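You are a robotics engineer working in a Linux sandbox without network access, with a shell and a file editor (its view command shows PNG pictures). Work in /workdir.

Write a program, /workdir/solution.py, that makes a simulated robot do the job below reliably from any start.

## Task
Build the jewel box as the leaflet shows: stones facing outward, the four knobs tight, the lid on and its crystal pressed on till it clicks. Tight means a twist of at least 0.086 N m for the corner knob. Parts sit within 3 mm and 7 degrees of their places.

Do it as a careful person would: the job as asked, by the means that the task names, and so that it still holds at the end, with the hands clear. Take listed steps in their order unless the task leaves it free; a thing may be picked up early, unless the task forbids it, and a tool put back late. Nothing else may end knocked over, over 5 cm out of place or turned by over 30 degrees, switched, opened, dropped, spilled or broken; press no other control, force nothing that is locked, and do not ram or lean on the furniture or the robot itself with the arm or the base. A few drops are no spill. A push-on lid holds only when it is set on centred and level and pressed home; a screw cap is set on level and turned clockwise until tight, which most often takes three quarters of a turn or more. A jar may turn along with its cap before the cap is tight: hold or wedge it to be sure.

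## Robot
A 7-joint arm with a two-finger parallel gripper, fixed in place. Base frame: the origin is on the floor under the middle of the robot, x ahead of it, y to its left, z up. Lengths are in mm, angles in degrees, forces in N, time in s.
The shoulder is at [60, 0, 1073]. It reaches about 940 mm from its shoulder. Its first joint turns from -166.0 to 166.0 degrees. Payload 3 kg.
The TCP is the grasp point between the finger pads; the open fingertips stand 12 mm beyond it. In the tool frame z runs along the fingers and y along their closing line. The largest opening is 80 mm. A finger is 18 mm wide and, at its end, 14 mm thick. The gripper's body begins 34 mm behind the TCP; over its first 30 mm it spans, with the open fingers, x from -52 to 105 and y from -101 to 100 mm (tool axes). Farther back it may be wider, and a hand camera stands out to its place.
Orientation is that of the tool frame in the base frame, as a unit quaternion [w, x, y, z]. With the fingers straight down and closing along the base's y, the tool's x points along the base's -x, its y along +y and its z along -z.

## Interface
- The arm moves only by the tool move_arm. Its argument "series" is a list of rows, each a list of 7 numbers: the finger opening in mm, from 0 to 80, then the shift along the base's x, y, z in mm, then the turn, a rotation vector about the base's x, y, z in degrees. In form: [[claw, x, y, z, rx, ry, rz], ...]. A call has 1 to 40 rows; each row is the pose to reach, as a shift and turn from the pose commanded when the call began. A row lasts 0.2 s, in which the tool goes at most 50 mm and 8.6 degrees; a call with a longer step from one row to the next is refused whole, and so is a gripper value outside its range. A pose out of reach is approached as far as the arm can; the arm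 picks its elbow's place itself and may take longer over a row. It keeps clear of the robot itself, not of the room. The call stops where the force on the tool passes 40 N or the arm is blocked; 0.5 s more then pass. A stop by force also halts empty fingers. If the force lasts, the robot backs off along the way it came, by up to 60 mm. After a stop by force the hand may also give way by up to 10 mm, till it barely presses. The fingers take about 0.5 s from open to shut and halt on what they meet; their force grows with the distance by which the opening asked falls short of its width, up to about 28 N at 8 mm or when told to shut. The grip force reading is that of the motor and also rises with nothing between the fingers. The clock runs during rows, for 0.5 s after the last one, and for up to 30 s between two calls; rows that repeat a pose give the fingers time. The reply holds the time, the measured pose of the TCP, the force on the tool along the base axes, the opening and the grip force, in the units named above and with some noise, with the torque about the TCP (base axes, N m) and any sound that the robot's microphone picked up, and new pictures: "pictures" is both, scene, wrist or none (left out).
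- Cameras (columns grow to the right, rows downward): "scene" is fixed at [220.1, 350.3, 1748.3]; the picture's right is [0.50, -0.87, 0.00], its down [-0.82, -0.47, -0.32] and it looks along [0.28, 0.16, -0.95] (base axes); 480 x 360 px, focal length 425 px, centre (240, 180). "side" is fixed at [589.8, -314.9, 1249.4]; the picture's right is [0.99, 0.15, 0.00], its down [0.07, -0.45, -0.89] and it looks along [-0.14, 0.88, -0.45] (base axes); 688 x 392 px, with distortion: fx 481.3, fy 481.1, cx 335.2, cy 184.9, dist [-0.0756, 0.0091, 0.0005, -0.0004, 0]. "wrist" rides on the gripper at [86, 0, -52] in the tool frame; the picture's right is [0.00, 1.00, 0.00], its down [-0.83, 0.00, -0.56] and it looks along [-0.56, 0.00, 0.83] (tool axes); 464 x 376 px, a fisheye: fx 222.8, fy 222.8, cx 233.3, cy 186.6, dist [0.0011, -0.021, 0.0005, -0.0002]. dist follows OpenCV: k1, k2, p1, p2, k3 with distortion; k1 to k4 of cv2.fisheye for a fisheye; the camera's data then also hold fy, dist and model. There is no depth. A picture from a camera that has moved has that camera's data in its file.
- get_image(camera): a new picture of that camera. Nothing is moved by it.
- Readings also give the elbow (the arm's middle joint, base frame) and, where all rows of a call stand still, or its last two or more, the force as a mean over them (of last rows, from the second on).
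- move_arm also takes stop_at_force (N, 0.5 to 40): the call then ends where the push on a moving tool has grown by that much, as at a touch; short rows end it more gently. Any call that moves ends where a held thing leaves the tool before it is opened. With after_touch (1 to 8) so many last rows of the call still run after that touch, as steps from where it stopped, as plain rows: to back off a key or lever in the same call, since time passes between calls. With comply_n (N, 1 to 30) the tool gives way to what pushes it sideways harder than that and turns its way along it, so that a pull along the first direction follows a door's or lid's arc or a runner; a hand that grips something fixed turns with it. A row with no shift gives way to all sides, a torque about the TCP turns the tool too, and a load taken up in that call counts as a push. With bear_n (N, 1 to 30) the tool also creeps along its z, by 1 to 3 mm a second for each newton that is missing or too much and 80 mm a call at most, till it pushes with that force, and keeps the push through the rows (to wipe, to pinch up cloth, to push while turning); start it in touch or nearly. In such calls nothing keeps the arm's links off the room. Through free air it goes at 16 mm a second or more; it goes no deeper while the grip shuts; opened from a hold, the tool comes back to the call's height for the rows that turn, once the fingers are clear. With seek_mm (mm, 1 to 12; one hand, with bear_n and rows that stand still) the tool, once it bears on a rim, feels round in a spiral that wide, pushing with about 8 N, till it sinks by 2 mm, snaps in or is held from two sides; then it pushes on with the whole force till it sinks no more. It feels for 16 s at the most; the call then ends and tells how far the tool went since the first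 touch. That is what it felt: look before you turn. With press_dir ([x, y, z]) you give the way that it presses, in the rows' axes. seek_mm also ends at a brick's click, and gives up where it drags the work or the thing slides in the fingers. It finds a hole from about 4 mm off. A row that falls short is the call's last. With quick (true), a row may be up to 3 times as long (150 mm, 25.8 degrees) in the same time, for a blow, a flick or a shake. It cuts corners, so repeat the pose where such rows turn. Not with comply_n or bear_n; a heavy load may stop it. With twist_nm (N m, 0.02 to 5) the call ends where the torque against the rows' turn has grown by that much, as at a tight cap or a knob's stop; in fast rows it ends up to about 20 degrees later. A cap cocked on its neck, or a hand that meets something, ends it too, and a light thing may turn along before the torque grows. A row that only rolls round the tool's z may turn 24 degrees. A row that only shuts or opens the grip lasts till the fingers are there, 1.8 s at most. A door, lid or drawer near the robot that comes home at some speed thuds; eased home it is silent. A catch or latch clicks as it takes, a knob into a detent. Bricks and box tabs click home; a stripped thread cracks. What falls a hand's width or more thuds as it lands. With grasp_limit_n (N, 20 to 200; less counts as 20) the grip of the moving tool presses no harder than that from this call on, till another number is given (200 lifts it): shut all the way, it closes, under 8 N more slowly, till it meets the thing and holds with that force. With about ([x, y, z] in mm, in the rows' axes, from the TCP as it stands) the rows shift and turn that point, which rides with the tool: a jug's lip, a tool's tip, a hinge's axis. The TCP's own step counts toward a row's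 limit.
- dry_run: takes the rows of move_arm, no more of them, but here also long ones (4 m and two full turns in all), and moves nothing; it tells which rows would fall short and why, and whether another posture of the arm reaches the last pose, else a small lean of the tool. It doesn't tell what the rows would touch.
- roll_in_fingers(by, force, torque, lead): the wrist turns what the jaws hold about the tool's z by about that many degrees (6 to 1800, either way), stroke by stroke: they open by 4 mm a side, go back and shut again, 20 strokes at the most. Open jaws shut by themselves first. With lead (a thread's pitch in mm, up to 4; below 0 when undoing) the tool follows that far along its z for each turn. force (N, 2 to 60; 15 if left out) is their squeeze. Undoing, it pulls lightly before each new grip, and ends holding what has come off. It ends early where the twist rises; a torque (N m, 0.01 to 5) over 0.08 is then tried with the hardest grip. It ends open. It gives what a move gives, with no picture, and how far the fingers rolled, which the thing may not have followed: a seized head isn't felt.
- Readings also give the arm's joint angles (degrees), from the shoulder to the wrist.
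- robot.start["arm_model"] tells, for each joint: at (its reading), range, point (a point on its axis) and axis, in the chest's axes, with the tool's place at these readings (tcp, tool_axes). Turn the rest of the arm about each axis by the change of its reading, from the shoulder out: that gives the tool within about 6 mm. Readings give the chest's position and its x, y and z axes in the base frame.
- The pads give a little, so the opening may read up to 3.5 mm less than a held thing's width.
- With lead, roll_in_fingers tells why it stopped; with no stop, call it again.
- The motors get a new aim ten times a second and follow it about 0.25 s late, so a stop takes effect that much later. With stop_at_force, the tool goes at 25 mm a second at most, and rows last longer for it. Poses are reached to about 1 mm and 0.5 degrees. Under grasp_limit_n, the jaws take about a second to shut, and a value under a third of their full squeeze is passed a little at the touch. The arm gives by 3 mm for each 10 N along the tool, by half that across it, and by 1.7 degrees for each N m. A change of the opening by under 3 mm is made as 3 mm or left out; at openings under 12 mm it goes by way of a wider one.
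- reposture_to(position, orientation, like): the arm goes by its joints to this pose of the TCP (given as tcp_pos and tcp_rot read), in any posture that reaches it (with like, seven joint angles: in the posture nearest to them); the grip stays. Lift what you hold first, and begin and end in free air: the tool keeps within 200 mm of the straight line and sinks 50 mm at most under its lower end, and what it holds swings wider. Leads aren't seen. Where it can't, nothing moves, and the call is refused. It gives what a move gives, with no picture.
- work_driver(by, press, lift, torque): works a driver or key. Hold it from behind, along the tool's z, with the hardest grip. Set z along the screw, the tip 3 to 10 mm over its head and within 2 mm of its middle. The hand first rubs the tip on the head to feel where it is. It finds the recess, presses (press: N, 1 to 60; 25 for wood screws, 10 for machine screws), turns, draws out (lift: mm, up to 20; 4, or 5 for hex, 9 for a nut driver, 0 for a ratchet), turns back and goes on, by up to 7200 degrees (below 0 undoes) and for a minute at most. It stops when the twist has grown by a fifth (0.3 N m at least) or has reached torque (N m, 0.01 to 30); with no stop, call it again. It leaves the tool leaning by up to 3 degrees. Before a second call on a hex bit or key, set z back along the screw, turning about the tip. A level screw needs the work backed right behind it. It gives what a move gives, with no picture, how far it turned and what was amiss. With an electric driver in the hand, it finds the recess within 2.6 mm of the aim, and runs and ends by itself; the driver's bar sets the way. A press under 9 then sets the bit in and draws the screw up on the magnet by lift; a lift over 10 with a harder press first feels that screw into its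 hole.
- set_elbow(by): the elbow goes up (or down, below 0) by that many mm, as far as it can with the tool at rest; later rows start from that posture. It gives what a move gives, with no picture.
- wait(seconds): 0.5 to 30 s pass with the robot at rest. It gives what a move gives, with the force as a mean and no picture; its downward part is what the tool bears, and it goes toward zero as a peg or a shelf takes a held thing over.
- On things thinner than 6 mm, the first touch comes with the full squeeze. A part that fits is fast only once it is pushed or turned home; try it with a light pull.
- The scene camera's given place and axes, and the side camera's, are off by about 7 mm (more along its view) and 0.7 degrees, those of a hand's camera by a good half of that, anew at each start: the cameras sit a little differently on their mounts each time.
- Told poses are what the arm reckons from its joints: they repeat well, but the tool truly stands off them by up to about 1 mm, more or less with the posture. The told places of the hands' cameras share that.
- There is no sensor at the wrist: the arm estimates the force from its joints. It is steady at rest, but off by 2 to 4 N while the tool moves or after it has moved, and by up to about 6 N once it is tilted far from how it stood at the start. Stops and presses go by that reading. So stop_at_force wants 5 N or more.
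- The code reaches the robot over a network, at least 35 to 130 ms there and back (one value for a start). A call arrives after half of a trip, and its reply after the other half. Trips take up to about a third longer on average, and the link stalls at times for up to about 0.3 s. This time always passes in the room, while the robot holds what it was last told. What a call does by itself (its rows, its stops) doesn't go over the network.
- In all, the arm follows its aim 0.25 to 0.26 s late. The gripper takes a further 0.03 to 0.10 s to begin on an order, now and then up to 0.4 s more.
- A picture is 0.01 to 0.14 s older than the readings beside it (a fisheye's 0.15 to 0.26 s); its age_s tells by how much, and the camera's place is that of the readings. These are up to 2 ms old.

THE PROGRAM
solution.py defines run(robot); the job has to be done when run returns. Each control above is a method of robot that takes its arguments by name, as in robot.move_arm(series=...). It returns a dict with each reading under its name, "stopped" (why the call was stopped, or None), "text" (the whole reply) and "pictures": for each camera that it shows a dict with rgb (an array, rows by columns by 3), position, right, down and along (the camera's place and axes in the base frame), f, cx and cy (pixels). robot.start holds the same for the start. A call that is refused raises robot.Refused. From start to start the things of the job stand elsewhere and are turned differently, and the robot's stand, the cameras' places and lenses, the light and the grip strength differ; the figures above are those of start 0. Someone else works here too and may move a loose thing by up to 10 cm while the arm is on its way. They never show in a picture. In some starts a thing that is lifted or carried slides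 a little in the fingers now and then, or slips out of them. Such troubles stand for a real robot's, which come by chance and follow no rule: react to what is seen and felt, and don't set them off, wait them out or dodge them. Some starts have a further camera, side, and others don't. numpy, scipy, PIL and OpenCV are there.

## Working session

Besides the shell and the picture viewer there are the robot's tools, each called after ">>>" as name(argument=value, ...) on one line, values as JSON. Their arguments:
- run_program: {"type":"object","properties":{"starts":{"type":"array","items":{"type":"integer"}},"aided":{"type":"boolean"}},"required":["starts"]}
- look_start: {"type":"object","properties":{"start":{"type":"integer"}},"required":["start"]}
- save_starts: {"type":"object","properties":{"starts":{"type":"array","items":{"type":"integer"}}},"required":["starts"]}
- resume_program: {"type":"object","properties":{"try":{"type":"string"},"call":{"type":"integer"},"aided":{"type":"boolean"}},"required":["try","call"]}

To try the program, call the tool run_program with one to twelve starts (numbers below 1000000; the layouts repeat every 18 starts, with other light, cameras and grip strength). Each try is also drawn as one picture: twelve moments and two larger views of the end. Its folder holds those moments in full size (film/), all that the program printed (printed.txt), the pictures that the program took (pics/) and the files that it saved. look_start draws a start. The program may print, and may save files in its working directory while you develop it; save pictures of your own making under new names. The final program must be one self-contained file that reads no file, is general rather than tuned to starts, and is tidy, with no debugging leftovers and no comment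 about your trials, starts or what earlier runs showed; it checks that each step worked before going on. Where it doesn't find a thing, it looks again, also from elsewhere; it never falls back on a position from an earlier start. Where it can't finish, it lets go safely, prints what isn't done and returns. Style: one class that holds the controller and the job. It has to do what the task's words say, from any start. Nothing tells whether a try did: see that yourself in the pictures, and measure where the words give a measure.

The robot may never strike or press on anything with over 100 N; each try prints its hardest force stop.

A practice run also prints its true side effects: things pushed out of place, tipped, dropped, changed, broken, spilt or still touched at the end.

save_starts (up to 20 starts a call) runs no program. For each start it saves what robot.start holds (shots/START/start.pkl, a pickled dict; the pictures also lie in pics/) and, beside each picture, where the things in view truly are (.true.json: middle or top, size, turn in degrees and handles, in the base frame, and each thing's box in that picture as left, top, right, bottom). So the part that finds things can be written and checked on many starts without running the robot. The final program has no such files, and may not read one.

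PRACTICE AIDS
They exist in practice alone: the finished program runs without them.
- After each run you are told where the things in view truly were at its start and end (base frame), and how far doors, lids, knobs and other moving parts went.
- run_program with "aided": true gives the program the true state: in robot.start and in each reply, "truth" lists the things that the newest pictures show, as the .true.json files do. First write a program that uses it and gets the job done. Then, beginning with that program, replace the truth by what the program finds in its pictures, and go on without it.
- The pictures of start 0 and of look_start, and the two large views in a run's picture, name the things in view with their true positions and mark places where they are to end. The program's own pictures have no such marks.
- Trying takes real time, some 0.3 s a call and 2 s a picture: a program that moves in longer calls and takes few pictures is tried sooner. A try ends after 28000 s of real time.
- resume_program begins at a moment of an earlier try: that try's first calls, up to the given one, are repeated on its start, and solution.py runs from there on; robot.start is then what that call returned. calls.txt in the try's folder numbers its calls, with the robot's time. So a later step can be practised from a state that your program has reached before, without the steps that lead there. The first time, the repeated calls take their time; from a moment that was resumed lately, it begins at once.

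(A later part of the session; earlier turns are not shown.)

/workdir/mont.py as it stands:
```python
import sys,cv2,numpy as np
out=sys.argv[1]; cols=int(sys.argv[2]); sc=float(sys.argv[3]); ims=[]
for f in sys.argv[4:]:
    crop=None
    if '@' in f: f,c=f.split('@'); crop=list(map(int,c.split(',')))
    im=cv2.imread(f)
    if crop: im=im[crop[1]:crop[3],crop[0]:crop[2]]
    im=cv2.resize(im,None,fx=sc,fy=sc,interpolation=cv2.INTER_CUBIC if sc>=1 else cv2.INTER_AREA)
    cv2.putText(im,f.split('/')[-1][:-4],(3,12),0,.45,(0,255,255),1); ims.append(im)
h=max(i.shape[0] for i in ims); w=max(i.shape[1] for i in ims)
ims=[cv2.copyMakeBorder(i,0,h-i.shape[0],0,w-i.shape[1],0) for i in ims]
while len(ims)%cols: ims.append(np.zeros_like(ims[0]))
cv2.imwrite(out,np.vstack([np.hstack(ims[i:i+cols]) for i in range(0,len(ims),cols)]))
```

View /workdir/v/a.png

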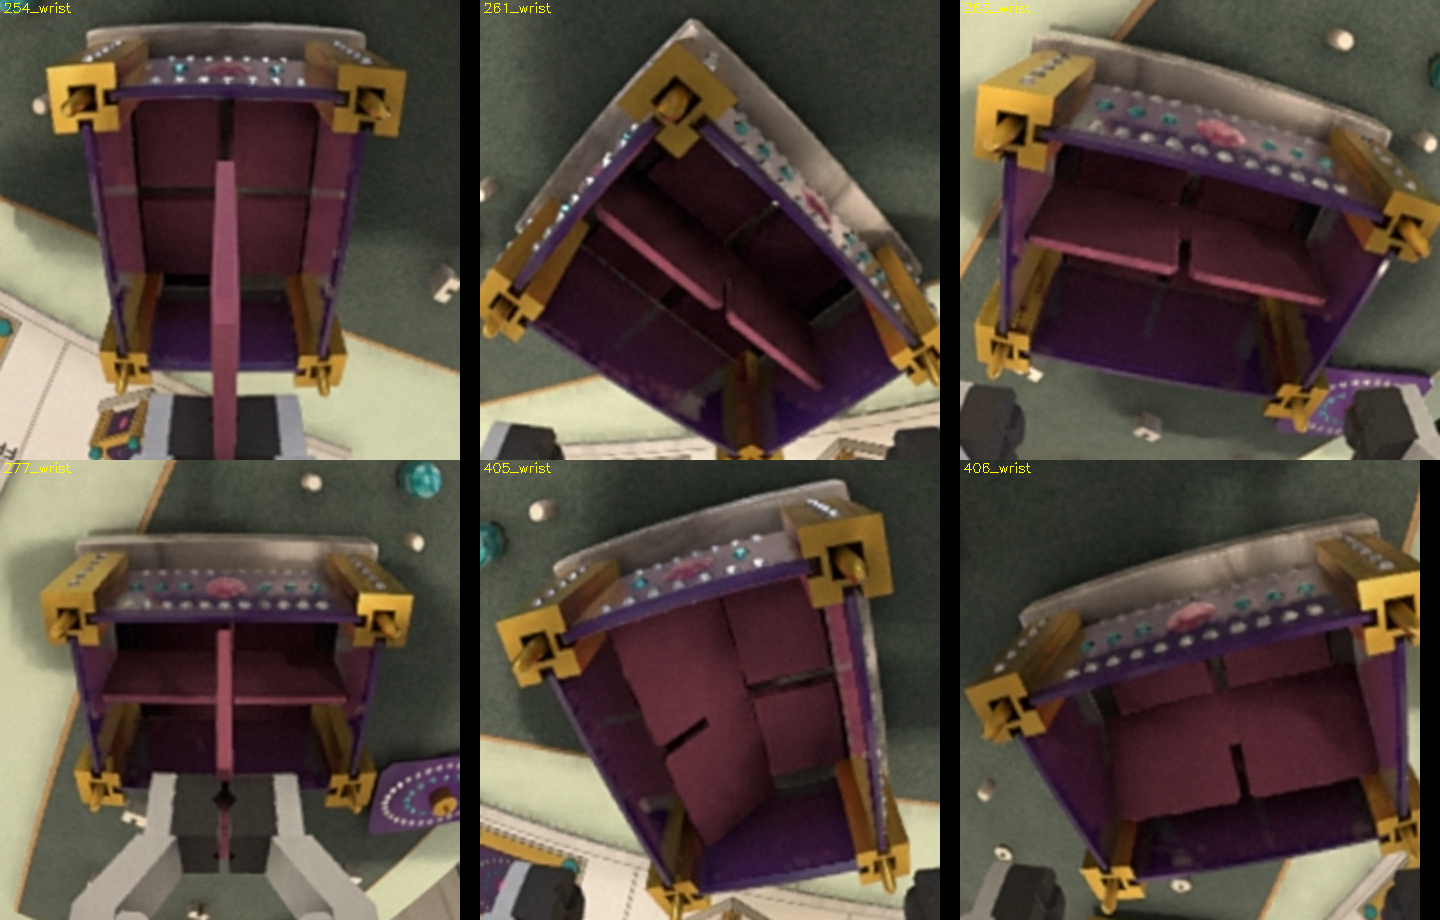

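```bash
cd /workdir && cat src/b_shapes.py src/c_vision.py
```

```text
# ---------------------------------------------------------------- shapes

def spaced(start, end, step):
    return np.linspace(start, end, 2 + int(np.linalg.norm(end - start) / step))


def lattice(*values):
    return np.stack(np.meshgrid(*values, indexing="ij"), -1).reshape(-1, len(values)).astype(float)


def corners(x, y, z):
    """Corners of a box; each argument is a (low, high) range or a width about zero."""
    return lattice(*(s if isinstance(s, tuple) else (-s / 2, s / 2) for s in (x, y, z)))


def lathe(profile, sides=16, at=(0, 0)):
    angles = np.arange(sides) * 2 * np.pi / sides
    return np.array([(at[0] + r * np.cos(a), at[1] + r * np.sin(a), z) for r, z in profile for a in angles])


def rectangle(x, y, at=(0, 0)):
    return np.array([(-x, -y), (x, -y), (x, y), (-x, y)]) / 2 + at


def solid(points, colour, outlined=True):
    """A convex body with its face planes and, for each edge, the two ends and the two face normals."""
    hull = ConvexHull(points)
    edges = []
    for i, neighbours in enumerate(hull.neighbors):
        for k, j in enumerate(neighbours):
            a, b = hull.equations[i, :3], hull.equations[j, :3]
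            if i < j and a @ b < 0.9999:
                edges.append([*points[np.delete(hull.simplices[i], k)], a, b])
    body = Record(points=points[hull.vertices], planes=np.unique(hull.equations.round(5), axis=0),
                  edges=np.array(edges), colour=colour, outlined=outlined)
    body.wire = np.unique(np.round([p for a, b, _, _ in edges for p in spaced(a, b, 6)], 1), axis=0)
    inner = lattice(*(spaced(low, high, 8) for low, high in zip(points.min(0), points.max(0))))
    body.cloud = np.vstack([body.wire, inner[depth_inside(body, inner) > -0.1]])
    return body


def rim(polygon, z, up=1, hole=False):
    """Edges round a flat face at height z (up is -1 for an underside), or round a hole in it."""
    edges = []
    for a, b in zip(polygon, np.roll(polygon, -1, axis=0)):
        wall = unit([b[1] - a[1], a[0] - b[0], 0]) * (-1 if hole else 1)
        edges.append([(*a, z), (*b, z), Z * up, wall])
    return np.array(edges, float)


def shape(solids, lines=(), step=2.5):
    """Bodies, plus points along their edges and along further (edges, colour) lines, for fitting."""
    samples, colours = [], []
    for edges, colour in [(s.edges, s.colour) for s in solids if s.outlined] + list(lines):
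        for a, b, n1, n2 in edges:
            count = max(1, round(np.linalg.norm(b - a) / step))
            for t in (np.arange(count) + 0.5) / count:
                samples.append([a + (b - a) * t, unit(b - a), n1, n2])
                colours.append(colour)
    samples = np.array(samples).reshape(-1, 4, 3)
    points = np.vstack([s.points for s in solids])
    low, high = points.min(0), points.max(0)
    return Record(solids=solids, at=samples[:, 0], along=samples[:, 1], n1=samples[:, 2], n2=samples[:, 3],
                  colours=np.array(colours, int), points=points, middle=(low + high) / 2, size=high - low,
                  radius=np.linalg.norm(high - low) / 2, cloud=np.vstack([s.cloud for s in solids]))


def depth_inside(body, points):
    """How far each point lies inside a convex body; below zero outside."""
    return -(points @ body.planes[:, :3].T + body.planes[:, 3]).max(1)


def blocks(body, points, eye):
    """Which of the sight lines from the points to the eye pass through the body."""
    start = points @ body.planes[:, :3].T + body.planes[:, 3] + 0.15
    rate = (body.planes[:, :3] @ eye + body.planes[:, 3] + 0.15) - start
    rate = np.where(np.abs(rate) < 1e-9, 1e-9, rate)
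    cross = -start / rate
    enter = np.where(rate < 0, cross, 0).max(1)
    leave = np.where(rate > 0, cross, 1).min(1)
    return enter < leave


GOLD, TEAL, PINK, PURPLE, WHITE, FELT = range(6)
RODS = [(56, 41), (-56, 41), (-56, -41), (56, -41)]
FLOOR, ROD_TOP, POST_HEIGHT, FRAME_HEIGHT = 16.5, 86.0, 56.0, 6.0
FRAME_TOP = FLOOR + POST_HEIGHT + FRAME_HEIGHT
MAT_SIZE, MAT_THICKNESS = np.array([727.0, 290.0]), 8.0
RACKS = [("long panel", -164.5, -100, 50), ("long panel", -164.5, -10, 50), ("long divider", -164.5, 80, 53),
         ("short divider", -299.5, -100, 38), ("short panel", -299.5, -10, 35), ("short panel", -299.5, 80, 35)]


def base_shape():
    bodies = [solid(corners(142, 112, (0, FLOOR)), WHITE)]
    for x, y in RODS:
        span = [tuple(sorted(np.sign(c) * np.array([2.75, p]))) for c, p in zip((x, y), (44, 37.5))]
        bodies.append(solid(corners(*span, (FLOOR, FLOOR + 6)), PINK))
        bodies.append(solid(lathe([(2.5, FLOOR + 8), (2.5, ROD_TOP - 1), (1.5, ROD_TOP)], 8, (x, y)), GOLD))
    return shape(bodies, step=4)


def frame_shape():
    bars = [corners(132, (y - 9.75, y + 9.75), (0, FRAME_HEIGHT)) for y in (-41.25, 41.25)]
    bars += [corners((x - 9.75, x + 9.75), 102, (0, FRAME_HEIGHT)) for x in (-56.25, 56.25)]
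    lines = [rim(lathe([(3.5, 0)], 8, at)[:, :2], FRAME_HEIGHT, 1, True) for at in RODS]
    for z, up in ((FRAME_HEIGHT, 1), (0, -1)):
        lines += [rim(rectangle(132, 102), z, up), rim(rectangle(93, 63), z, up, True)]
    return shape([solid(bar, GOLD, False) for bar in bars], [(line, GOLD) for line in lines], 3.5)


def post_shape():
    """The grooves are in the faces toward +x and +y."""
    ends = [(rim(rectangle(8.8, 8.8), z, up, True), GOLD) for z, up in ((POST_HEIGHT, 1), (0, -1))]
    return shape([solid(corners(20, 20, (0, POST_HEIGHT)), GOLD)], ends, 2)


def plate_shape(length, thickness, height, colour):
    """A panel or divider; a panel's stones face toward -y."""
    points = np.vstack([corners(length, thickness, (2.5, height)), corners(length - 4, 2, (0, 1))])
    return shape([solid(points, colour)])


def gem_shape(profile, colour):
    """A knob or the crystal: a faceted barrel on a gold collar."""
    radius, collar = profile[0]
    return shape([solid(lathe(profile, 12), colour), solid(lathe([(radius, 0), (radius, collar)], 12), GOLD)], step=2)


def lid_shape(low=4.0, high=8.0, boss=21.0, cut=4.0, radius=8.8):
    plate = np.vstack([corners(100, 70 - 2 * cut, (low, high)), corners(100 - 2 * cut, 70, (low, high))])
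    return shape([solid(plate, PURPLE), solid(corners(90, 60, (0, low)), PURPLE, False),
                  solid(lathe([(radius, high), (radius, boss)]), GOLD), solid(lathe([(2, boss), (2, 28)], 8), GOLD)])


def mat_shape():
    """The kit's mat, from the middle of its top, with its racks, pegs and bars."""
    fittings = [lathe([(3.5, 0), (3.5, 12)], 6, (121, y)) for y in (80, 19, -42, -103)]
    for at in [(181, y) for y in (80, 19, -42, -103)] + [(271, -72)]:
        fittings.append(lathe([(6, 0), (6, 3), (1.5, 9)], 6, at))
    fittings += [corners((x - 4, x + 4), (10, 129), (0, 12)) for x in (259, 319)]
    for _, x, y, half in RACKS:
        fittings += [corners((x + end - 6, x + end + 6), (y - 9, y + 9), (0, 13)) for end in (1 - half, half - 1)]
    bodies = [solid(corners(*MAT_SIZE, (-MAT_THICKNESS, 0)), FELT, False)]
    bodies[0].cloud = bodies[0].wire
    bodies += [solid(points, WHITE, False) for points in fittings]
    return shape(bodies, [(rim(rectangle(*(MAT_SIZE - 8)), 0), FELT)], 12)


def leaflet_shape():
    """The sheet, from the middle of its foot, and the side walls of the wedge that it lies on."""
    walls = [np.array([(x + inset, y, z) for inset in (-3, 3) for y, z in ((0, 0), (305, 0), (76, -132))]) for x in (-209, 209)]
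    return shape([solid(points, WHITE) for points in (corners(424, (0, 312), (-10, 3)), *walls)], step=50)


def hand_boxes(opening):
    """The hand as (low corner, high corner) boxes in the tool's axes."""
    half = opening / 2
    finger = [((-9, half, -7), (9, half + 14, 12)), ((-11, half + 8, -20), (11, half + 20, -5)),
              ((-11, half + 10, -34), (11, half + 28, -18))]
    other = [((a[0], -b[1], a[2]), (b[0], -a[1], b[2])) for a, b in finger]
    body = [((-22, -101, -50), (22, 101, -34)), ((-32, -101, -105), (32, 101, -50)),
            ((-52, -18, -105), (-22, 18, -42)), ((-55, -55, -300), (55, 55, -100)),
            ((30, -16, -105), (85, 16, -62)), ((82, -16, -90), (109, 16, -47))]
    return np.array(finger + other + body, float)


@functools.lru_cache
def hand_shape(opening):
    """What the wrist camera sees of the hand."""
    bodies = [corners((-22, 22), 202, (-100, -34))]
    for side in (1, -1):
        half = side * opening / 2
        bodies.append(corners(18, (half, half + side * 14), (-7, 11.5)))
        bodies.append(np.vstack([corners(19, (half + side * 9, half + side * 16), (-7, -6)),
                                 corners(22, (half + side * 14, half + side * 28), (-36, -22))]))
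    return shape([solid(points, FELT, False) for points in bodies], [(rim(rectangle(1, 1), 0), FELT)])


SHAPES = {
    "mat": mat_shape(), "leaflet": leaflet_shape(),
    "base": base_shape(), "frame": frame_shape(), "post": post_shape(), "lid": lid_shape(),
    "long panel": plate_shape(99, 4, 55, PURPLE), "short panel": plate_shape(69, 4, 55, PURPLE),
    "long divider": plate_shape(105, 3, 44, PINK), "short divider": plate_shape(75, 3, 44, PINK),
    "knob": gem_shape([(7.5, 3), (9.4, 5.5), (9.4, 14.5), (7.5, 18), (4, 20)], TEAL),
    "crystal": gem_shape([(8.5, 3), (11, 6.5), (11, 15), (8.5, 19), (4.5, 21.5)], PINK)}

GEMS = ("knob", "crystal")
PLATES = ("long panel", "short panel", "long divider", "short divider")


def make_thing(kind, T):
    """A part; once it is mounted, seat is its pose on the base and fast tells that it holds there."""
    return Record(kind=kind, shape=SHAPES[kind], pose=T, seat=None, fast=False, snags=0, turned=0, base=None)


@functools.lru_cache(maxsize=2)
def joined_shape(seats):
    bodies = [solid(apply(np.reshape(seat, (4, 4)), body.points), body.colour, body.outlined)
              for kind, seat in seats for body in SHAPES[kind].solids]
    return shape(SHAPES["base"].solids + bodies, step=4)


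def joined(base, parts):
    """The base and the parts mounted on it as one thing."""
    return Record(shape=joined_shape(tuple((part.kind, tuple(part.seat.flat)) for part in parts)), pose=base.pose)


def middle(thing):
    return apply(thing.pose, thing.shape.middle)


def top_of(thing):
    return apply(thing.pose, thing.shape.points)[:, 2].max()


def tilt(thing):
    return angle_between(thing.pose[:3, 2], Z)


def is_over(thing, base):
    return (np.abs(apply(inverse(base.pose), middle(thing))[:2]) < base.shape.size[:2] / 2).all()


def racks_for(kind, mat):
    return [mat.pose @ shift(x, y) for holds, x, y, _ in RACKS if holds == kind]


def ground(mat, points):
    """The height of the mat or the table under each point."""
    on_mat = (np.abs(apply(inverse(mat.pose), points)[..., :2]) < MAT_SIZE / 2).all(-1)
    return mat.pose[2, 3] - MAT_THICKNESS * ~on_mat


# ---------------------------------------------------------------- pictures

def ramp(value, low, high):
    return np.clip((value - low) / (high - low), 0, 1)


def colour_maps(rgb):
    """How much each pixel of a white-balanced picture looks like each material, from 0 to 1."""
    hue, sat, val = cv2.split(cv2.cvtColor(cv2.GaussianBlur(rgb, (0, 0), 0.7), cv2.COLOR_RGB2HSV))

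    def near(centre, width, fade):
        return ramp(np.abs(wrap(hue - centre)), width + fade, width)

    lit = ramp(val, 0.03, 0.07)
    faded_pink = near(320, 25, 10) * ramp(sat, 0.1, 0.22) * ramp(val, 0.8, 0.95)
    purple = near(268, 30, 15) * ramp(sat, 0.1, 0.27) * lit * (1 - faded_pink)
    return np.dstack([
        near(45, 13, 10) * ramp(sat, 0.36, 0.55) * lit,
        near(183, 22, 14) * ramp(sat, 0.17, 0.36) * lit,
        np.maximum(near(335, 20, 12) * ramp(sat, 0.18, 0.35) * lit, faded_pink),
        cv2.morphologyEx(purple, cv2.MORPH_CLOSE, cv2.getStructuringElement(cv2.MORPH_ELLIPSE, (9, 9))),
        ramp(sat, 0.3, 0.18) * ramp(val, 0.25, 0.45),
        near(130, 45, 25) * ramp(sat, 0.04, 0.09) * ramp(sat, 0.45, 0.3) * ramp(val, 0.6, 0.45)]).astype(np.float32)


def make_view(picture):
    """A picture with its camera: told is the camera's reported pose and eye the corrected one."""
    axes = Rotation.from_matrix(np.column_stack([picture[k] for k in ("right", "down", "along")])).as_matrix()
    raw = np.asarray(picture["rgb"], np.float32) / 255
    view = Record(told=pose(picture["position"], axes), eye=pose(picture["position"], axes), raw=raw, hand=[],
                  size=raw.shape[1::-1], focal=np.array([picture["f"], picture.get("fy", picture["f"])]),
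                  centre=np.array([picture["cx"], picture["cy"]]), model=picture.get("model"), dist=picture.get("dist"))
    view.lit = in_picture(view, np.dstack(np.meshgrid(*map(np.arange, view.size))))
    return view


def develop(view, gains):
    rgb = np.minimum(view.raw * np.float32(gains / np.min(gains)), 1)
    view.rgb, view.maps = cv2.GaussianBlur(rgb, (0, 0), 0.6), colour_maps(rgb)
    return view


def project(view, points):
    local = (points - view.eye[:3, 3]) @ view.eye[:3, :3]
    off = np.maximum(np.hypot(local[..., 0], local[..., 1]), 1e-9)
    if view.model == "fisheye":
        theta = np.minimum(np.arctan2(off, local[..., 2]), 1.6)
        radius = theta * np.polyval([*view.dist[::-1], 1], theta ** 2)
    else:
        radius = off / np.maximum(local[..., 2], 1e-3)
    return local[..., :2] * (radius / off)[..., None] * view.focal + view.centre


def in_picture(view, pixels, border=4):
    inside = (pixels > border).all(-1) & (pixels < np.array(view.size) - 1 - border).all(-1)
    if view.model == "fisheye":
        inside &= np.linalg.norm(pixels - view.centre, axis=-1) < 228 - border
    return inside


@functools.lru_cache
def sight_lines(size, focal, centre, dist):
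    """The direction that each pixel of the fisheye sees, in the camera's axes."""
    off = (np.dstack(np.meshgrid(*map(np.arange, size))) - centre) / focal
    theta = np.linspace(0, 1.6, 400)
    theta = np.interp(np.linalg.norm(off, axis=2), theta * np.polyval([*dist[::-1], 1], theta ** 2), theta)
    return np.dstack([unit(off) * np.sin(theta)[..., None], np.cos(theta)]).astype(np.float32)


def render(view, things):
    """For each pixel, the distance to the nearest of the things and that thing's colour there."""
    rays = sight_lines(view.size, tuple(view.focal), tuple(view.centre), tuple(view.dist))
    depth, colour = np.full(rays.shape[:2], np.inf, np.float32), np.full(rays.shape[:2], -1, np.int8)
    for thing in things:
        camera = inverse(thing.pose) @ view.eye
        for body in thing.shape.solids:
            pixels = project(view, apply(thing.pose, body.wire))
            (left, top), (right, bottom) = np.clip([pixels.min(0) - 1, pixels.max(0) + 2], 0, view.size).astype(int)
            window = np.s_[top:bottom, left:right]
            rate = rays[window] @ (body.planes[:, :3] @ camera[:3, :3]).T.astype(np.float32) + 1e-9
            cross = -(body.planes @ camera[:, 3]).astype(np.float32) / rate
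            enter, leave = np.where(rate < 0, cross, 0).max(2), np.where(rate > 0, cross, np.inf).min(2)
            nearer = (enter < leave) & (enter < depth[window])
            depth[window][nearer], colour[window][nearer] = enter[nearer], body.colour
    return depth, colour


def sample(image, pixels):
    flat_pixels = np.clip(pixels, -9, 9999).reshape(-1, 2).astype(np.float32)
    count = len(flat_pixels)
    grid = np.resize(flat_pixels, (count // 1024 + 1, 1024, 2))
    values = cv2.remap(image, grid, None, cv2.INTER_LINEAR, borderMode=cv2.BORDER_REPLICATE)
    return values.reshape(-1, *image.shape[2:])[:count].reshape(*pixels.shape[:-1], *image.shape[2:])


def hidden(view, points, things):
    """Which points are covered by the hand or by one of the things."""
    eye = view.eye[:3, 3]
    covered = np.zeros(len(points), bool)
    sight = points - eye
    length = np.linalg.norm(sight, axis=1)
    for thing in [*things, *view.hand]:
        to_thing = apply(thing.pose, thing.shape.middle) - eye
        nearest = np.clip(sight @ to_thing / length ** 2, 0, 1)[:, None] * sight
        close = np.flatnonzero(~covered & (np.linalg.norm(nearest - to_thing, axis=1) < thing.shape.radius))
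        if len(close):
            back = inverse(thing.pose)
            local, local_eye = apply(back, points[close]), apply(back, eye)
            for body in thing.shape.solids:
                covered[close] |= blocks(body, local, local_eye)
    return covered


def visible_edges(view, thing, others):
    """The shape's edge points that this view should show, with the outward direction in the picture."""
    form, axes = thing.shape, thing.pose[:3, :3]
    at, n1, n2 = apply(thing.pose, form.at), form.n1 @ axes.T, form.n2 @ axes.T
    to_eye = unit(view.eye[:3, 3] - at)
    face1, face2 = (n1 * to_eye).sum(1), (n2 * to_eye).sum(1)
    outline = (face1 > 0) != (face2 > 0)
    crease = (np.minimum(face1, face2) > 0.15) & ((n1 * n2).sum(1) < 0.5)
    keep = np.flatnonzero((outline | crease) & in_picture(view, project(view, at)))
    keep = keep[~hidden(view, at[keep], [thing, *others])]
    at = at[keep]
    pixels = project(view, at)
    slopes = np.stack([project(view, at + 0.1 * e) - pixels for e in (X, Y, Z)], -1) * 10
    tangent = np.einsum("nij,nj->ni", slopes, form.along[keep] @ axes.T)
    normal = unit(tangent[:, ::-1] * [1, -1])
    slope = np.einsum("ni,nij->nj", normal, slopes)
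    sign = np.where((slope * (n1 + n2)[keep]).sum(1) < 0, -1, 1)[:, None]
    return Record(at=at, pixels=pixels, normal=normal * sign, slope=slope * sign, outline=outline[keep],
                  colours=form.colours[keep])


def find_edges(view, edges, reach):
    """For each expected edge point: how many pixels further out the picture shows it, and how clearly."""
    steps = np.arange(-reach - 3, reach + 3.01, 0.5)
    line = edges.pixels[:, None] + edges.normal[:, None] * steps[:, None]
    rgb = sample(view.rgb, line)
    change = np.linalg.norm(rgb[:, 7:-3] - rgb[:, 3:-7], axis=2)
    own = np.zeros(line.shape[:2], np.float32)
    for colour in np.unique(edges.colours):
        rows = edges.colours == colour
        own[rows] = sample(np.ascontiguousarray(view.maps[..., colour]), line[rows])
    inner, outer = own[:, :-10], own[:, 10:]
    contrast = change / (change + 0.3 * np.linalg.norm(rgb[:, 5:-5], axis=2) + 0.03)
    fitting = np.where(edges.outline[:, None], (0.15 + inner) * (1.3 - outer), 0.1 + 0.6 * np.minimum(inner, outer))
    offsets = steps[6:-6]
    peak = (change[:, 1:-1] >= change[:, :-2]) & (change[:, 1:-1] >= change[:, 2:])
    score = (contrast * fitting)[:, 1:-1] * peak
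    best = (score * np.exp(-0.5 * (offsets / reach) ** 2)).argmax(1)
    rows = np.arange(len(best))
    a, b, c = (change[rows, best + k] for k in range(3))
    fine = np.clip(0.25 * (a - c) / np.minimum(a - 2 * b + c, -1e-6), -0.25, 0.25)
    return offsets[best] + fine, np.minimum(score[rows, best] / 0.4, 1)


def edge_equations(view, thing, others, reach):
    """Edge points, the pixels that each moves per mm, the misses in pixels and their weights."""
    edges = visible_edges(view, thing, others)
    if not len(edges.at):
        return edges.at, edges.slope, np.zeros(0), np.zeros(0)
    miss, clarity = find_edges(view, edges, reach)
    return edges.at, edges.slope, miss, clarity / (1 + (miss / (0.35 * reach)) ** 2)


def motion_rows(at, slope, centre):
    return np.hstack([slope, np.radians(np.cross(at - centre, slope))])


def fit(thing, views, others, freedom, reaches=(6, 4, 3, 2, 2, 2), axes=np.eye(3)):
    """Moves the thing's pose onto the edges in the views. Returns the share of its edges that were found.

    freedom is how far the pose may be expected to go along and about the axes.
    """
    first = thing.pose
    both = np.kron(np.eye(2), axes)
    prior = both @ np.diag(1 / np.square(freedom)) @ both.T
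    quality = 0.0
    for reach in reaches:
        normal, right = prior.copy(), -prior @ difference(thing.pose, first)
        found = total = 0
        for view in views:
            at, slope, miss, weight = edge_equations(view, thing, others, reach)
            rows = motion_rows(at, slope, thing.pose[:3, 3])
            normal += rows.T @ (rows * weight[:, None])
            right += rows.T @ (weight * miss)
            found, total = found + weight.sum(), total + len(weight)
        thing.pose = nudged(thing.pose, np.linalg.solve(normal, right))
        quality = found / max(total, 15 * len(views))
    return quality


def fit_mount(mount, things, views, others=(), reaches=(32, 28, 24, 20, 16, 12, 10, 8, 6, 4, 3, 2, 2, 2, 2)):
    """Fits the camera's true place on its told one, together with things that stand level in all views."""
    size = 6 + 6 * len(things)
    prior = np.diag(1 / np.square([4, 4, 6, 0.6, 0.6, 0.6] + [30, 30, 30, 0.02, 0.02, 30] * len(things)))
    for reach in reaches:
        normal, right = prior.copy(), np.zeros(size)
        right[:6] = -prior[:6, :6] @ difference(mount, np.eye(4))
        for view in views:
            view.eye = view.told @ mount
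            for k, thing in enumerate(things):
                rest = [t for t in (*things, *others) if t is not thing]
                at, slope, miss, weight = edge_equations(view, thing, rest, reach)
                rows = np.zeros((len(at), size))
                rows[:, :6] = -motion_rows(at, slope, view.eye[:3, 3]) @ np.kron(np.eye(2), view.told[:3, :3])
                rows[:, 6 + 6 * k:12 + 6 * k] = motion_rows(at, slope, thing.pose[:3, 3])
                normal += rows.T @ (rows * weight[:, None])
                right += rows.T @ (weight * miss)
        step = np.linalg.solve(normal, right)
        mount = nudged(mount, step[:6])
        for k, thing in enumerate(things):
            thing.pose = nudged(thing.pose, step[6 + 6 * k:12 + 6 * k])
    for view in views:
        view.eye = view.told @ mount
    return mount
```

```bash
cd /workdir && cat src/c_with_search.py dev.py
```

```text
# ---------------------------------------------------------------- finding things

def brightness(view):
    return np.log(view.raw.mean(2) + 0.05)


def find_mat(views):
    """The dark rectangle on the lighter table, by its outline in the views."""
    cell, best = 12, (-np.inf, None)
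    xs, ys = np.arange(-500, 1300, cell), np.arange(-1100, 1100, cell)
    offsets = lattice(*[np.arange(-40, 41) * cell] * 2)
    kernels = {}
    for yaw in range(0, 180, 3):
        out = (np.abs(offsets @ turn(Z, yaw)[:2, :2]) - MAT_SIZE / 2).max(1).reshape(81, 81)
        outer, inner = (out > 0) & (out < 30), (out < 0) & (out > -30)
        kernels[yaw] = np.float32(outer / outer.sum() - inner / inner.sum())
    for z in range(600, 901, 20):
        total, count = 0, 0.2
        for view in views:
            pixels = project(view, lattice(xs, ys, [z])).reshape(len(xs), len(ys), 2)
            seen = in_picture(view, pixels)
            green = view.raw[..., 1] - view.raw[..., [0, 2]].mean(2)
            light = np.clip((brightness(view) - np.median(brightness(view))) * 2, -1, 1) * ramp(green, -0.01, 0.01)
            total, count = total + sample(light, pixels) * seen, count + seen
        for yaw, kernel in kernels.items():
            score = cv2.filter2D(np.float32(total / count), -1, kernel, borderType=cv2.BORDER_CONSTANT)
            i, j = np.unravel_index(score.argmax(), score.shape)
            if score[i, j] > best[0]:
                best = score[i, j], flat(xs[i], ys[j], z, yaw)
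    score, T = best
    return make_thing("mat", T if T[:2, 1] @ T[:2, 3] > 0 else T @ turn(Z, 180)), score


def pattern(view):
    """The small dark and light marks in a view, apart from those on the hand."""
    smooth = cv2.GaussianBlur(brightness(view), (0, 0), 2)
    marks = np.clip(smooth - cv2.GaussianBlur(smooth, (0, 0), 12), -0.4, 0.2)
    return marks * make_scene([view], []).clear[0] if view.hand else marks


def find_leaflet(views, mat):
    """The leaflet behind the mat, by its pattern of dark drawings on white."""
    drawings = [(x, y) for x in (-150, -50, 50, 150) for y in (142, 227)] + [(-150, 56), (-25, 62), (125, 62)]
    drawings += [(105, 45), (145, 45), (105, 80), (145, 80), (-25, 45)]
    gaps = [(x, y) for x in (-198, -104, -4, 96, 196) for y in (142, 227)] + [(x, 55) for x in (-195, -85, 40, 190)]
    gaps += [(-150, 98), (-75, 30), (25, 30), (65, 30), (-60, 100), (40, 100)]
    marks = apply(turn(X, 60), np.c_[drawings + gaps, np.zeros(len(drawings + gaps))])
    weights = np.r_[np.full(len(drawings), -1 / len(drawings)), np.full(len(gaps), 1 / len(gaps))]
    places = lattice(np.arange(-360, 361, 10), np.arange(150, 331, 6), [-MAT_THICKNESS])
    yaws = np.arange(-24, 25, 3)
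    points = apply(mat.pose, np.array([apply(turn(Z, yaw), marks) for yaw in yaws])[:, None] + places[:, None])
    scores = sum(sample(pattern(view), project(view, points)) @ weights for view in views)
    i, j = np.unravel_index(scores.argmax(), scores.shape)
    return make_thing("leaflet", mat.pose @ flat(*places[j], yaws[i]) @ turn(X, 60))


def settle_leaflet(leaflet, views, mat):
    """Moves the leaflet to and fro, and turns it, until the views agree best on its drawings."""
    foot = flat(*leaflet.pose[:2, 3], mat.pose[2, 3] - MAT_THICKNESS, bearing(leaflet.pose[:3, 0]))
    poses = [foot @ flat(0, y, 0, yaw) @ turn(X, 60) for y, yaw in lattice(range(-30, 31, 2), range(-7, 8))]
    sheet = lattice(range(-190, 191, 10), range(30, 270, 10), [0])
    points = np.array([apply(T, sheet) for T in poses])
    seen = np.array([sample(pattern(view), project(view, points)) for view in views])
    leaflet.pose = poses[(seen.sum(0) ** 2 - (seen ** 2).sum(0)).sum(1).argmax()]


def felt_gains(views, mat):
    """Colour gains that give the mat its usual grey-green."""
    points = apply(mat.pose, lattice(np.arange(-340, 341, 10), np.arange(-120, 121, 10), [0]))
    colours = []
    for view in views:
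        pixels = project(view, points)
        colours.append(sample(view.raw, pixels[in_picture(view, pixels) & ~hidden(view, points, [])]))
    colours = np.vstack(colours) + 0.01
    return np.array([0.92, 1, 0.95]) / np.median(colours / colours[:, 1:2], axis=0)


def lying(kind, yaw, height):
    """A part on its side, with its middle at that height over the origin."""
    return flat(0, 0, height, yaw) @ turn(Y, 90) @ shift(*-SHAPES[kind].middle)


def rests(kind):
    """Ways in which a part may rest over a point of the mat, each with the (colour, height) cuts that show it."""
    def standing(period, step, z=0):
        return [flat(0, 0, z, yaw) for yaw in range(0, period, step)]

    if kind == "post":
        return ([(T, ((GOLD, 10), (GOLD, 28), (GOLD, 44))) for T in standing(90, 30)]
                + [(lying(kind, yaw, 6), ((GOLD, 6),)) for yaw in range(0, 180, 15)])
    if kind in GEMS:
        colour = SHAPES[kind].solids[0].colour
        return [(shift(z=z - 9), ((colour, z),)) for z in (1, 9)]
    if kind in PLATES:
        colour = SHAPES[kind].solids[0].colour
        fallen = [shift(z=2) @ T @ turn(X, 90) @ shift(*-SHAPES[kind].middle) for T in standing(180, 9)]
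        return ([(T, ((colour, 18), (colour, 36))) for T in standing(180, 4)] + [(T, ((colour, 2),)) for T in fallen])
    if kind == "frame":
        return [(T, ((GOLD, z + 5),)) for z in (0, 12) for T in standing(180, 6, z)]
    cuts = ((PURPLE, 7), (GOLD, 18)) if kind == "lid" else ((PINK, 21),)
    return [(T, cuts) for T in standing(180, 6)]


def stencil(thing, colour, height, cell):
    """Weights that reward the colour within a level cut through the thing and penalise it just outside."""
    reach = int((thing.shape.radius + 12) / cell)
    steps = np.arange(-reach, reach + 1) * cell
    points = apply(inverse(thing.pose), lattice(steps, steps, [height]))
    depth = np.max([depth_inside(body, points) for body in thing.shape.solids if body.colour == colour], axis=0)
    inside = (depth > -0.5).reshape(len(steps), -1)
    gap = ndimage.distance_transform_edt(~inside) * cell
    around = (gap > cell) & (gap <= 12)
    return np.float32(inside / inside.sum() - around / around.sum())


@functools.lru_cache
def stencils(kind, cell):
    return [(T, {cut: stencil(make_thing(kind, T), *cut, cell) for cut in cuts}) for T, cuts in rests(kind)]


def search(kind, scene, mat, near=None, span=130, count=4, cell=3.0):
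    """Rough poses where the views agree on the part's colours, best first, near a point or all over the table."""
    if near is None:
        xs, ys = np.arange(-480, 560, cell), np.arange(-290, 290, cell)
    else:
        xs, ys = (c + np.arange(-span, span, cell) for c in apply(inverse(mat.pose), near)[:2])
    masks = [clear.astype(np.float32) for clear in scene.clear]

    @functools.lru_cache
    def evidence(colour, height):
        points, total, seen = apply(mat.pose, lattice(xs, ys, [height])), 0, 0.3
        for view, mask in zip(scene.views, masks):
            values = sample(np.dstack([view.maps[..., colour] * mask, mask]), project(view, points))
            total, seen = total + values[:, 0], seen + values[:, 1]
        return (total / seen).reshape(len(xs), len(ys)) ** 2

    options = stencils(kind, cell)
    scores = np.array([np.mean([cv2.filter2D(evidence(*cut), -1, kernel, borderType=cv2.BORDER_CONSTANT)
                                for cut, kernel in kernels.items()], axis=0) for _, kernels in options])
    best = scores.max(0)
    peaks = np.argwhere((best == ndimage.maximum_filter(best, 7)) & (best > 0.02))
    peaks = sorted(peaks, key=lambda p: -best[tuple(p)])[:count]
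    return [mat.pose @ shift(xs[i], ys[j]) @ options[scores[:, i, j].argmax()][0] for i, j in peaks]


def make_scene(views, known):
    """Views with, for each, the known things and the hand as it should show them, and the pixels clear of them."""
    depths, colours = zip(*(render(view, [*known, *view.hand]) for view in views))
    clear = [view.lit & ~ndimage.maximum_filter(np.isfinite(depth), 5) for view, depth in zip(views, depths)]
    return Record(views=views, known=known, depths=depths, colours=colours, clear=clear)


def likeness(thing, scene):
    """How well the thing's colours fill its outline in the views without spilling over it, from 0 to 1.

    A colour that a known thing behind it has as well tells nothing.
    """
    hit, area = 0.0, 10.0
    for view, behind, backdrop, clear in zip(scene.views, scene.depths, scene.colours, scene.clear):
        depth, colour = render(view, [thing])
        x, y, w, h = cv2.boundingRect(np.isfinite(depth).view(np.uint8))
        if w:
            window = np.s_[max(y - 6, 0):y + h + 6, max(x - 6, 0):x + w + 6]
            depth, colour, maps = depth[window], colour[window], view.maps[window]
            shown = (depth < behind[window] + 4) & view.lit[window]
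            telling = (colour != backdrop[window])[shown]
            weight = np.where(telling & (colour[shown] != WHITE), 1, 0.1)
            around = (cv2.dilate(shown.view(np.uint8), np.ones((11, 11))) > 0) & ~shown & clear[window]
            own = maps[around][:, list({body.colour for body in thing.shape.solids} - {WHITE})]
            hit += (maps[shown, colour[shown]] * telling * (depth[shown] < behind[window][shown] - 4)) @ weight
            area += weight.sum() + own.max(1, initial=0).sum()
    return float(hit / area)


def exposure(thing, scene):
    """The share of the thing that the most telling of the views shows."""
    points = apply(thing.pose, thing.shape.cloud[::3])
    return max(np.mean(in_picture(view, project(view, points)) & ~hidden(view, points, scene.known)) for view in scene.views)


def gem_poses(kind, centre):
    """A knob or crystal on its foot, its head or any facet, or leaning, each with how unlikely that is."""
    ways = [(0, 360, 0), (180, 360, 0), (90, 15, 0), (118, 20, 0.005), (150, 30, 0.015), (55, 30, 0.007), (25, 45, 0.04)]
    return [(flat(*centre, yaw) @ turn(Y, lean) @ shift(*-SHAPES[kind].middle), doubt)
            for lean, step, doubt in ways for yaw in range(0, 360, step)]


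LEVEL, ANY_WAY = (9, 9, 0.01, 0.01, 0.01, 9), (9, 9, 9, 4, 4, 9)


def levelled(T):
    """The pose after the least turn that brings one of its axes upright."""
    return aligned(T, max(np.vstack([np.eye(3), -np.eye(3)]), key=lambda axis: T[2, :3] @ axis), Z)


def rested(kind, T, mat):
    """The nearest pose in which the part rests level on the mat, the table or the base, or the frame on its bars."""
    form = SHAPES[kind]
    T = levelled(T @ shift(*form.middle)) @ shift(*-form.middle)
    above = apply(T, form.points)[:, 2].min() - ground(mat, apply(T, form.middle))
    if kind != "base" and mat.base and (np.abs(apply(inverse(mat.base.pose) @ T, form.middle)[:2]) < (68, 53)).all():
        above -= FLOOR + 6 * (np.abs(apply(inverse(mat.base.pose) @ T, form.middle)[:2]) < (46, 38)).all()
    return shift(z=(12 if kind == "frame" and above > 6 else 0) - above) @ T


def best_of(things):
    return max(things, key=lambda thing: thing.score, default=None)


def scored(kind, T, scene, freedom=None, reaches=(7, 5, 4, 3, 2, 2), doubt=0.0):
    """The part fitted to a scene's views from a rough pose, with its likeness less the doubt as score."""
    thing = make_thing(kind, T)
    if freedom:
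        fit(thing, scene.views, scene.known, freedom, reaches)
    thing.score, thing.doubt = likeness(thing, scene) - doubt, doubt
    return thing


def refined(kind, T, scene, mat):
    """The part's most likely pose near a rough one; resting level counts as likelier than leaning."""
    if kind in GEMS:
        thing = scored(kind, T, scene, (9, 9, 9, 0.01, 0.01, 0.01))
        for _ in range(2):
            ways = [scored(kind, U, scene, doubt=doubt) for U, doubt in gem_poses(kind, middle(thing))]
            ways.sort(key=lambda way: -way.score)
            thing = best_of([scored(kind, way.pose, scene, (3, 3, 3, 0.01, 0.01, 3), (3, 2, 2), way.doubt)
                             for way in ways[:4]])
        return thing
    yaws = {"post": (0, 30, 60), "base": (0, 90)}.get(kind, (0,))
    starts = [T @ turn(Z, yaw) for yaw in yaws] if abs(T[2, 2]) > 0.9 else [T]
    level = best_of([scored(kind, rested(kind, U, mat), scene, LEVEL) for U in starts])
    perched = [raised(level.pose, by) for by in (6, 13) if kind in PLATES]
    return best_of([level, *(scored(kind, U, scene, ANY_WAY, doubt=0.025) for U in (level.pose, T, *perched))])


def locate(kind, guesses, scene, mat):
    """The part at the best of the guessed poses, or None where the views show none like it."""
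    best = best_of([refined(kind, T, scene, mat) for T in guesses])
    return best if best and best.score > 0.25 else None


def facing(scene, thing, points, normal):
    """The views that face some points of the thing unhindered, each with the pixels of those points."""
    points, normal = apply(thing.pose, points), thing.pose[:3, :3] @ normal
    for view in scene.views:
        pixels = project(view, points)
        seen = in_picture(view, pixels) & ~hidden(view, points, scene.known)
        if unit(view.eye[:3, 3] - points.mean(0)) @ normal > 0.2 and seen.mean() > 0.7:
            yield view, pixels


def groove_turn(post, scene):
    """By how much to turn an upright post's pose so that its grooves lie toward +x and +y; None if unclear."""
    notches = []
    for yaw in range(0, 360, 90):
        points = apply(flat(0, 0, POST_HEIGHT, yaw), lattice([7.2, 8.4], [-6.2, 0, 6.2], [0]))
        contrasts = []
        for view, pixels in facing(scene, post, points, Z):
            left, centre, right = sample(view.rgb, pixels).reshape(2, 3, 3).mean(0)
            change = min(np.linalg.norm(centre - left), np.linalg.norm(centre - right))
            contrasts.append(change / (np.linalg.norm(left + right) / 2 + 0.05))
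        notches.append(np.mean(contrasts or [0]))
    pairs = np.array(notches) + np.roll(notches, -1)
    return 90 * pairs.argmax() if np.diff(np.sort(pairs))[-1] > 0.1 else None


def stones_turn(panel, scene):
    """By how much to turn a panel's pose so that its pink middle stone faces -y; None if unclear."""
    votes = [-side * (sample(view.maps, pixels)[:, PINK].mean() - 0.25) for side in (-1, 1)
             for view, pixels in facing(scene, panel, lattice([-4, 0, 4], [3 * side], [25, 28, 31]), side * Y)]
    return 180 * (sum(votes) < 0) if abs(sum(votes)) > 0.2 else None


def notch_side(divider, scene):
    """The direction from a divider's foot to its head as its notch shows it; zero if unclear."""
    height, votes = divider.shape.size[2], []
    for side in (-1, 1):
        points = lattice([-6, 0, 6], [1.5 * side], [6, 10, 14, height - 14, height - 10, height - 6])
        for view, pixels in facing(scene, divider, points, side * Y):
            left, centre, right = sample(view.rgb, pixels).reshape(3, 2, 3, 3).mean(2)
            foot, head = np.linalg.norm((left + right) / 2 - centre, axis=1)
            votes.append((head - foot) / (head + foot + 0.05) * (1 if "long" in divider.kind else -1))
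    return divider.pose[:3, 2] * np.sign(sum(votes)) * (abs(sum(votes)) > 0.3)
import glob,pickle,sys,os
for f in sorted(glob.glob('/workdir/src/*.py')): exec(compile(open(f).read(),f,'exec'))
np.set_printoptions(precision=2,suppress=True,linewidth=150)
def draw(view,things,sc=3,crop=None,res=True,label=''):
    im=cv2.resize((np.clip(view.rgb,0,1)*255).astype(np.uint8)[:,:,::-1],None,fx=sc,fy=sc,interpolation=cv2.INTER_CUBIC)
    for t in things:
        e=visible_edges(view,t,[o for o in things if o is not t])
        for p,o in zip(e.pixels,e.outline):
            cv2.circle(im,tuple(int(round(c*16)) for c in (p+.5)*sc-.5),12,(0,255,0) if o else (255,255,0),-1,cv2.LINE_AA,4)
    if crop is not None:
        c,r=crop; c=project(view,np.array(c,float)) if len(c)==3 else np.array(c)
        im=cv2.getRectSubPix(im,(int(2*r*sc),int(2*r*sc)),tuple(map(float,np.clip(c,0,np.array(view.size)-1)*sc)))
    cv2.putText(im,label,(3,12),0,.45,(0,255,255),1)
    return im
def grid(ims,cols,out='/workdir/v/a.png'):
    h=max(i.shape[0] for i in ims); w=max(i.shape[1] for i in ims)
    ims=[cv2.copyMakeBorder(i,0,h-i.shape[0],0,w-i.shape[1],0) for i in ims]
    while len(ims)%cols: ims.append(np.zeros_like(ims[0]))
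    cv2.imwrite(out,np.vstack([np.hstack(ims[i:i+cols]) for i in range(0,len(ims),cols)]))
def ortho(view,T,xr,yr,z,sc):
    xs=np.arange(xr[0],xr[1],1/sc); ys=np.arange(yr[1],yr[0],-1/sc)
    P=np.stack([*np.meshgrid(xs,ys),np.full((len(ys),len(xs)),z)],-1)
    return (np.clip(sample(view.rgb,project(view,apply(T,P))),0,1)*255).astype(np.uint8)[:,:,::-1].copy()
def show(T): return np.r_[T[:3,3],bearing(T[:3,0]),angle_between(T[:3,2],Z)]
def tune(builder,params,T,views,others=(),free=(9,9,.01,.01,.01,9),steps=(1,.5,.25,.12),reach=3):
    params=dict(params); th=Record(shape=builder(**params),pose=T)
    def score(p):
        t=Record(shape=builder(**p),pose=th.pose); w=np.concatenate([edge_equations(v,t,others,reach)[3] for v in views]); return w.mean()
    for st in steps:
        fit(th,views,others,free,(4,3,2,2)); best=score(params)
        for k in params:
            for sg in (1,-1):
                for _ in range(8):
                    p=dict(params); p[k]+=sg*st; s=score(p)
                    if s>best: best,params=s,p
                    else: break
        th.shape=builder(**params)
    print({k:round(v,2) for k,v in params.items()},round(best,3),show(th.pose)); return th

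import json,time
def truth0(i):
    T={}
    for f in glob.glob(f'/workdir/shots/{i}/pics/*.true.json'):
        for t in json.load(open(f))['things']: T[(t['name'],tuple(t['centre']))]=t
    return list(T.values())
def true_mat(i):
    f=[t for t in truth0(i) if t['name']=='top frame'][0]
    return flat(*f['centre'][:2],748,f['yaw'])@shift(-289,-69.5,0)
def wrist_view(l,m=np.eye(4),gains=np.ones(3)):
    v=develop(make_view(l['pic']),gains); v.eye=v.told@m
    v.tool=pose(l['p'],Rotation.from_quat(np.roll(l['q'],-1)).as_matrix())
    v.hand=[Record(shape=hand_shape(l['opening']),pose=v.eye@inverse(m)@inverse(v.told)@v.tool)]
    return v

KIND={'marble base':'base','corner post':'post','top frame':'frame','jewel box lid':'lid','corner knob':'knob'}
def versus(t,truth):
    c=[u for u in truth if KIND.get(u['name'],u['name'])==t.kind]
    if not c: return None
    u=min(c,key=lambda u:np.linalg.norm(middle(t)-u['centre']))
    if np.linalg.norm(middle(t)-u['centre'])>40: return None
    return np.r_[middle(t)-u['centre'],wrap(bearing(t.pose[:3,0])-u['yaw'],{'post':90,'knob':.001}.get(t.kind,180)),tilt(t),u['tilt']]
def falsecol(v):
    pal=np.float32([(0,200,255),(255,255,0),(160,100,255),(255,0,120),(120,120,120),(0,50,0),(0,0,0)])
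    return np.clip(v.maps[...,:7]@pal[:v.maps.shape[2]],0,255).astype(np.uint8)
def rgb8(v,g=1): return (np.clip(v.rgb*g,0,1)*255).astype(np.uint8)[:,:,::-1].copy()
def logged(run,name=None):
    L=pickle.load(open(glob.glob(f'/workdir/runs/{run}*/log.pkl')[0],'rb'))
    return [l for l in L if name is None or l['name']==name]
def lview(l):
    v=develop(make_view(l['pic']),l['gains']); v.eye=v.told@l['mount']
    v.tool=pose(l['p'],Rotation.from_quat(np.roll(l['q'],-1)).as_matrix())
    v.hand=[Record(shape=hand_shape(round(l['opening'])),pose=v.tool)]
    return v
def lthings(l): return [make_thing(k,T) for k,T,h in l['things']]
```

```bash
cd /workdir && cat > t53.py <<'E'
import glob,re,collections
for run in sorted(glob.glob('runs/02[24]_*')):
    cur=None; d=collections.OrderedDict()
    for l in open(run+'/out.txt'):
        w=l.split()
        if len(w)>2 and w[1]=='==': cur=w[2]; d.setdefault(cur,[])
        if len(w)>2 and w[1]=='lower': d[cur].append('%.0f'%float(w[2]))
        if len(w)>2 and w[1]=='SETBACK' and cur: d[cur].append('S')
    print(run[5:],' '.join('%s%s=%s'%(k.split(':')[0].replace('long ','L').replace('short ','S')[:4],k.split(':')[1],','.join(v)) for k,v in d.items() if len(v)>1))
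E
python t53.py
```

```text
Traceback (most recent call last):
  File "/workdir/t53.py", line 9, in <module>
    print(run[5:],' '.join('%s%s=%s'%(k.split(':')[0].replace('long ','L').replace('short ','S')[:4],k.split(':')[1],','.join(v)) for k,v in d.items() if len(v)>1))
                  ~~~~~~~~^^^^^^^^^^^^^^^^^^^^^^^^^^^^^^^^^^^^^^^^^^^^^^^^^^^^^^^^^^^^^^^^^^^^^^^^^^^^^^^^^^^^^^^^^^^^^^^^^^^^^^^^^^^^^^^^^^^^^^^^^^^^^^^^^^^^^^^^^
  File "/workdir/t53.py", line 9, in <genexpr>
    print(run[5:],' '.join('%s%s=%s'%(k.split(':')[0].replace('long ','L').replace('short ','S')[:4],k.split(':')[1],','.join(v)) for k,v in d.items() if len(v)>1))
                                                                                                     ~~~~~~~~~~~~^^^
IndexError: list index out of range
```

```bash
cd /workdir && P=runs/027_start7206/pics; ls $P | grep png | sed 's/_wrist.png//' | awk '$1>=465' | tr '\n' ' '; echo; awk '$2>=1690' runs/027_start7206/calls.txt | awk '{printf "%s:%s%s ", $1,$2,($4=="move_arm"?"":$4)}'
```

```text
468 469 471 472 475 476 477 479 483 486 490 494 498 502 506 510 514 518 525 526 528 529 532 534 538 539 541 543 547 550 554 558 562 566 571 575 579 583 590 591 592 594 597 599 
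404:1690.5roll_in_fingers 405:1701.2roll_in_fingers 406:1702.8 407:1704.0 408:1706.8 409:1708.5 410:1709.9 411:1713.2 412:1716.5 413:1719.7 414:1723.4 415:1725.2reposture_to 416:1728.4 417:1732.5 418:1736.6 419:1739.6reposture_to 420:1741.3 421:1744.0 422:1745.2 423:1747.4 424:1750.6 425:1752.3 426:1755.7 427:1756.5 428:1757.8 429:1759.1 430:1760.8 431:1761.7 432:1763.0 433:1764.2 434:1766.1 435:1766.9 436:1768.3 437:1769.5 438:1771.4 439:1772.2 440:1773.5 441:1774.8 442:1776.7 443:1777.5 444:1778.8 445:1780.0 446:1781.9 447:1782.7 448:1784.1 449:1785.3 450:1787.2 451:1788.0 452:1789.3 453:1790.5 454:1792.4 455:1793.2 456:1794.6 457:1795.8 458:1797.7 459:1798.5 460:1799.8 461:1812.6 462:1814.2 463:1815.6 464:1817.2 465:1818.5 466:1821.8 467:1826.5 468:1827.9 469:1831.3 470:1835.1 471:1837.2reposture_to 472:1839.6 473:1844.4 474:1845.6 475:1847.9 476:1849.7reposture_to 477:1854.4 478:1855.2 479:1859.3 480:1864.0 481:1866.8 482:1872.7 483:1874.1 484:1876.8 485:1878.0 486:1880.2 487:1883.7 488:1885.4 489:1887.8 490:1888.6 491:1889.9 492:1891.1 493:1892.3 494:1893.1 495:1894.4 496:1895.6 497:1896.8 498:1897.6 499:1898.9 500:1900.2 501:1901.6 502:1902.4 503:1903.7 504:1904.9 505:1906.1 506:1906.9 507:1908.2 508:1909.4 509:1910.8 510:1911.6 511:1912.9 512:1914.2 513:1915.5 514:1916.4 515:1917.7 516:1918.9 517:1920.4 518:1921.2 519:1922.5 520:1923.7 521:1924.9 522:1925.7 523:1927.0 524:1931.9 525:1933.6 526:1935.8 527:1938.3 528:1939.9 529:1941.3 530:1944.6 531:1947.9 532:1952.6 533:1956.0 534:1959.9 535:1961.8reposture_to 536:1964.2 537:1969.0 538:1970.2 539:1973.0 
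```

```bash
cd /workdir && sed -i "s/k.split(':')\[1\]/k.split(':')[-1]/" t53.py && python t53.py;  P=runs/027_start7206/pics; python mont.py v/a.png 4 1.5 $P/479_wrist.png@115,100,350,340 $P/483_wrist.png@115,100,350,340 $P/486_wrist.png@115,100,350,340 $P/518_wrist.png@115,100,350,340 $P/525_wrist.png@115,50,350,290 $P/526_wrist.png@115,50,350,290 $P/528_wrist.png@115,50,350,290 $P/529_wrist.png@115,50,350,290  $P/532_wrist.png@115,50,350,290 $P/534_wrist.png@115,50,350,290 $P/597_wrist.png@115,50,350,290 $P/599_wrist.png@115,50,350,290
```

```text
022_start3602 longlong=1,0,1 shorshort=0,0,S,S,1 lid15=-12,S,4,4,2 crys16=S,S,S,S,S,S
022_start3605 post3=S,0 longlong=0,1,0 shorshort=1,0,1 knob13=6,S,S,6
022_start3607 longlong=1,1,0 shorshort=S,0,0,1,1
022_start3608 longlong=1,0,1 shorshort=0,0,1 crys16=S,6,7,1
022_start3609 longlong=1,1,0 shorshort=S,0,0,1
022_start3610 longlong=0,1,0 shorshort=1,0,0
022_start3611 longlong=S,S,S,S,S,S
022_start3613 longlong=0,1,1 shorshort=1,0,1 knob12=8,8,6 knob14=S,6 lid15=4,4,-12,S,-0
022_start3614 longlong=0,17,17,17,17,18,17,17,17,17,17,0 shorshort=15,15,15,15,15,15,15,15,15,15,1,1 knob13=9,6
022_start3616 post3=S,1 longlong=1,0,1 shorshort=1,0,0 knob14=S,6
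024_start5400 longlong=0,0,0 shorshort=-2,1,1
024_start5401 longlong=0,1,1 shorshort=1,1,0
024_start5402 longlong=0,0,1 shorshort=1,0,0
024_start5403 longlong=1,1,0 shorshort=1,0,0
024_start5404 longlong=0,0,0 shorshort=1,0,0 fram10=S,1
024_start5406 post2=S,0 post3=S,0 longlong=0,0,0 shorshort=0,1,0 knob12=6,S,S,S,S,S,S
024_start5411 post2=S,0 longlong=0,0,1 shorshort=1,0,0
024_start5412 longlong=0,0,1 shorshort=0,0,0 knob13=8,8,6
024_start5415 longlong=1,0,0 shorshort=1,0,1 fram10=11,1
024_start5417 longlong=1,1,0 shorshort=1,-0,1 crys16=S,2
```

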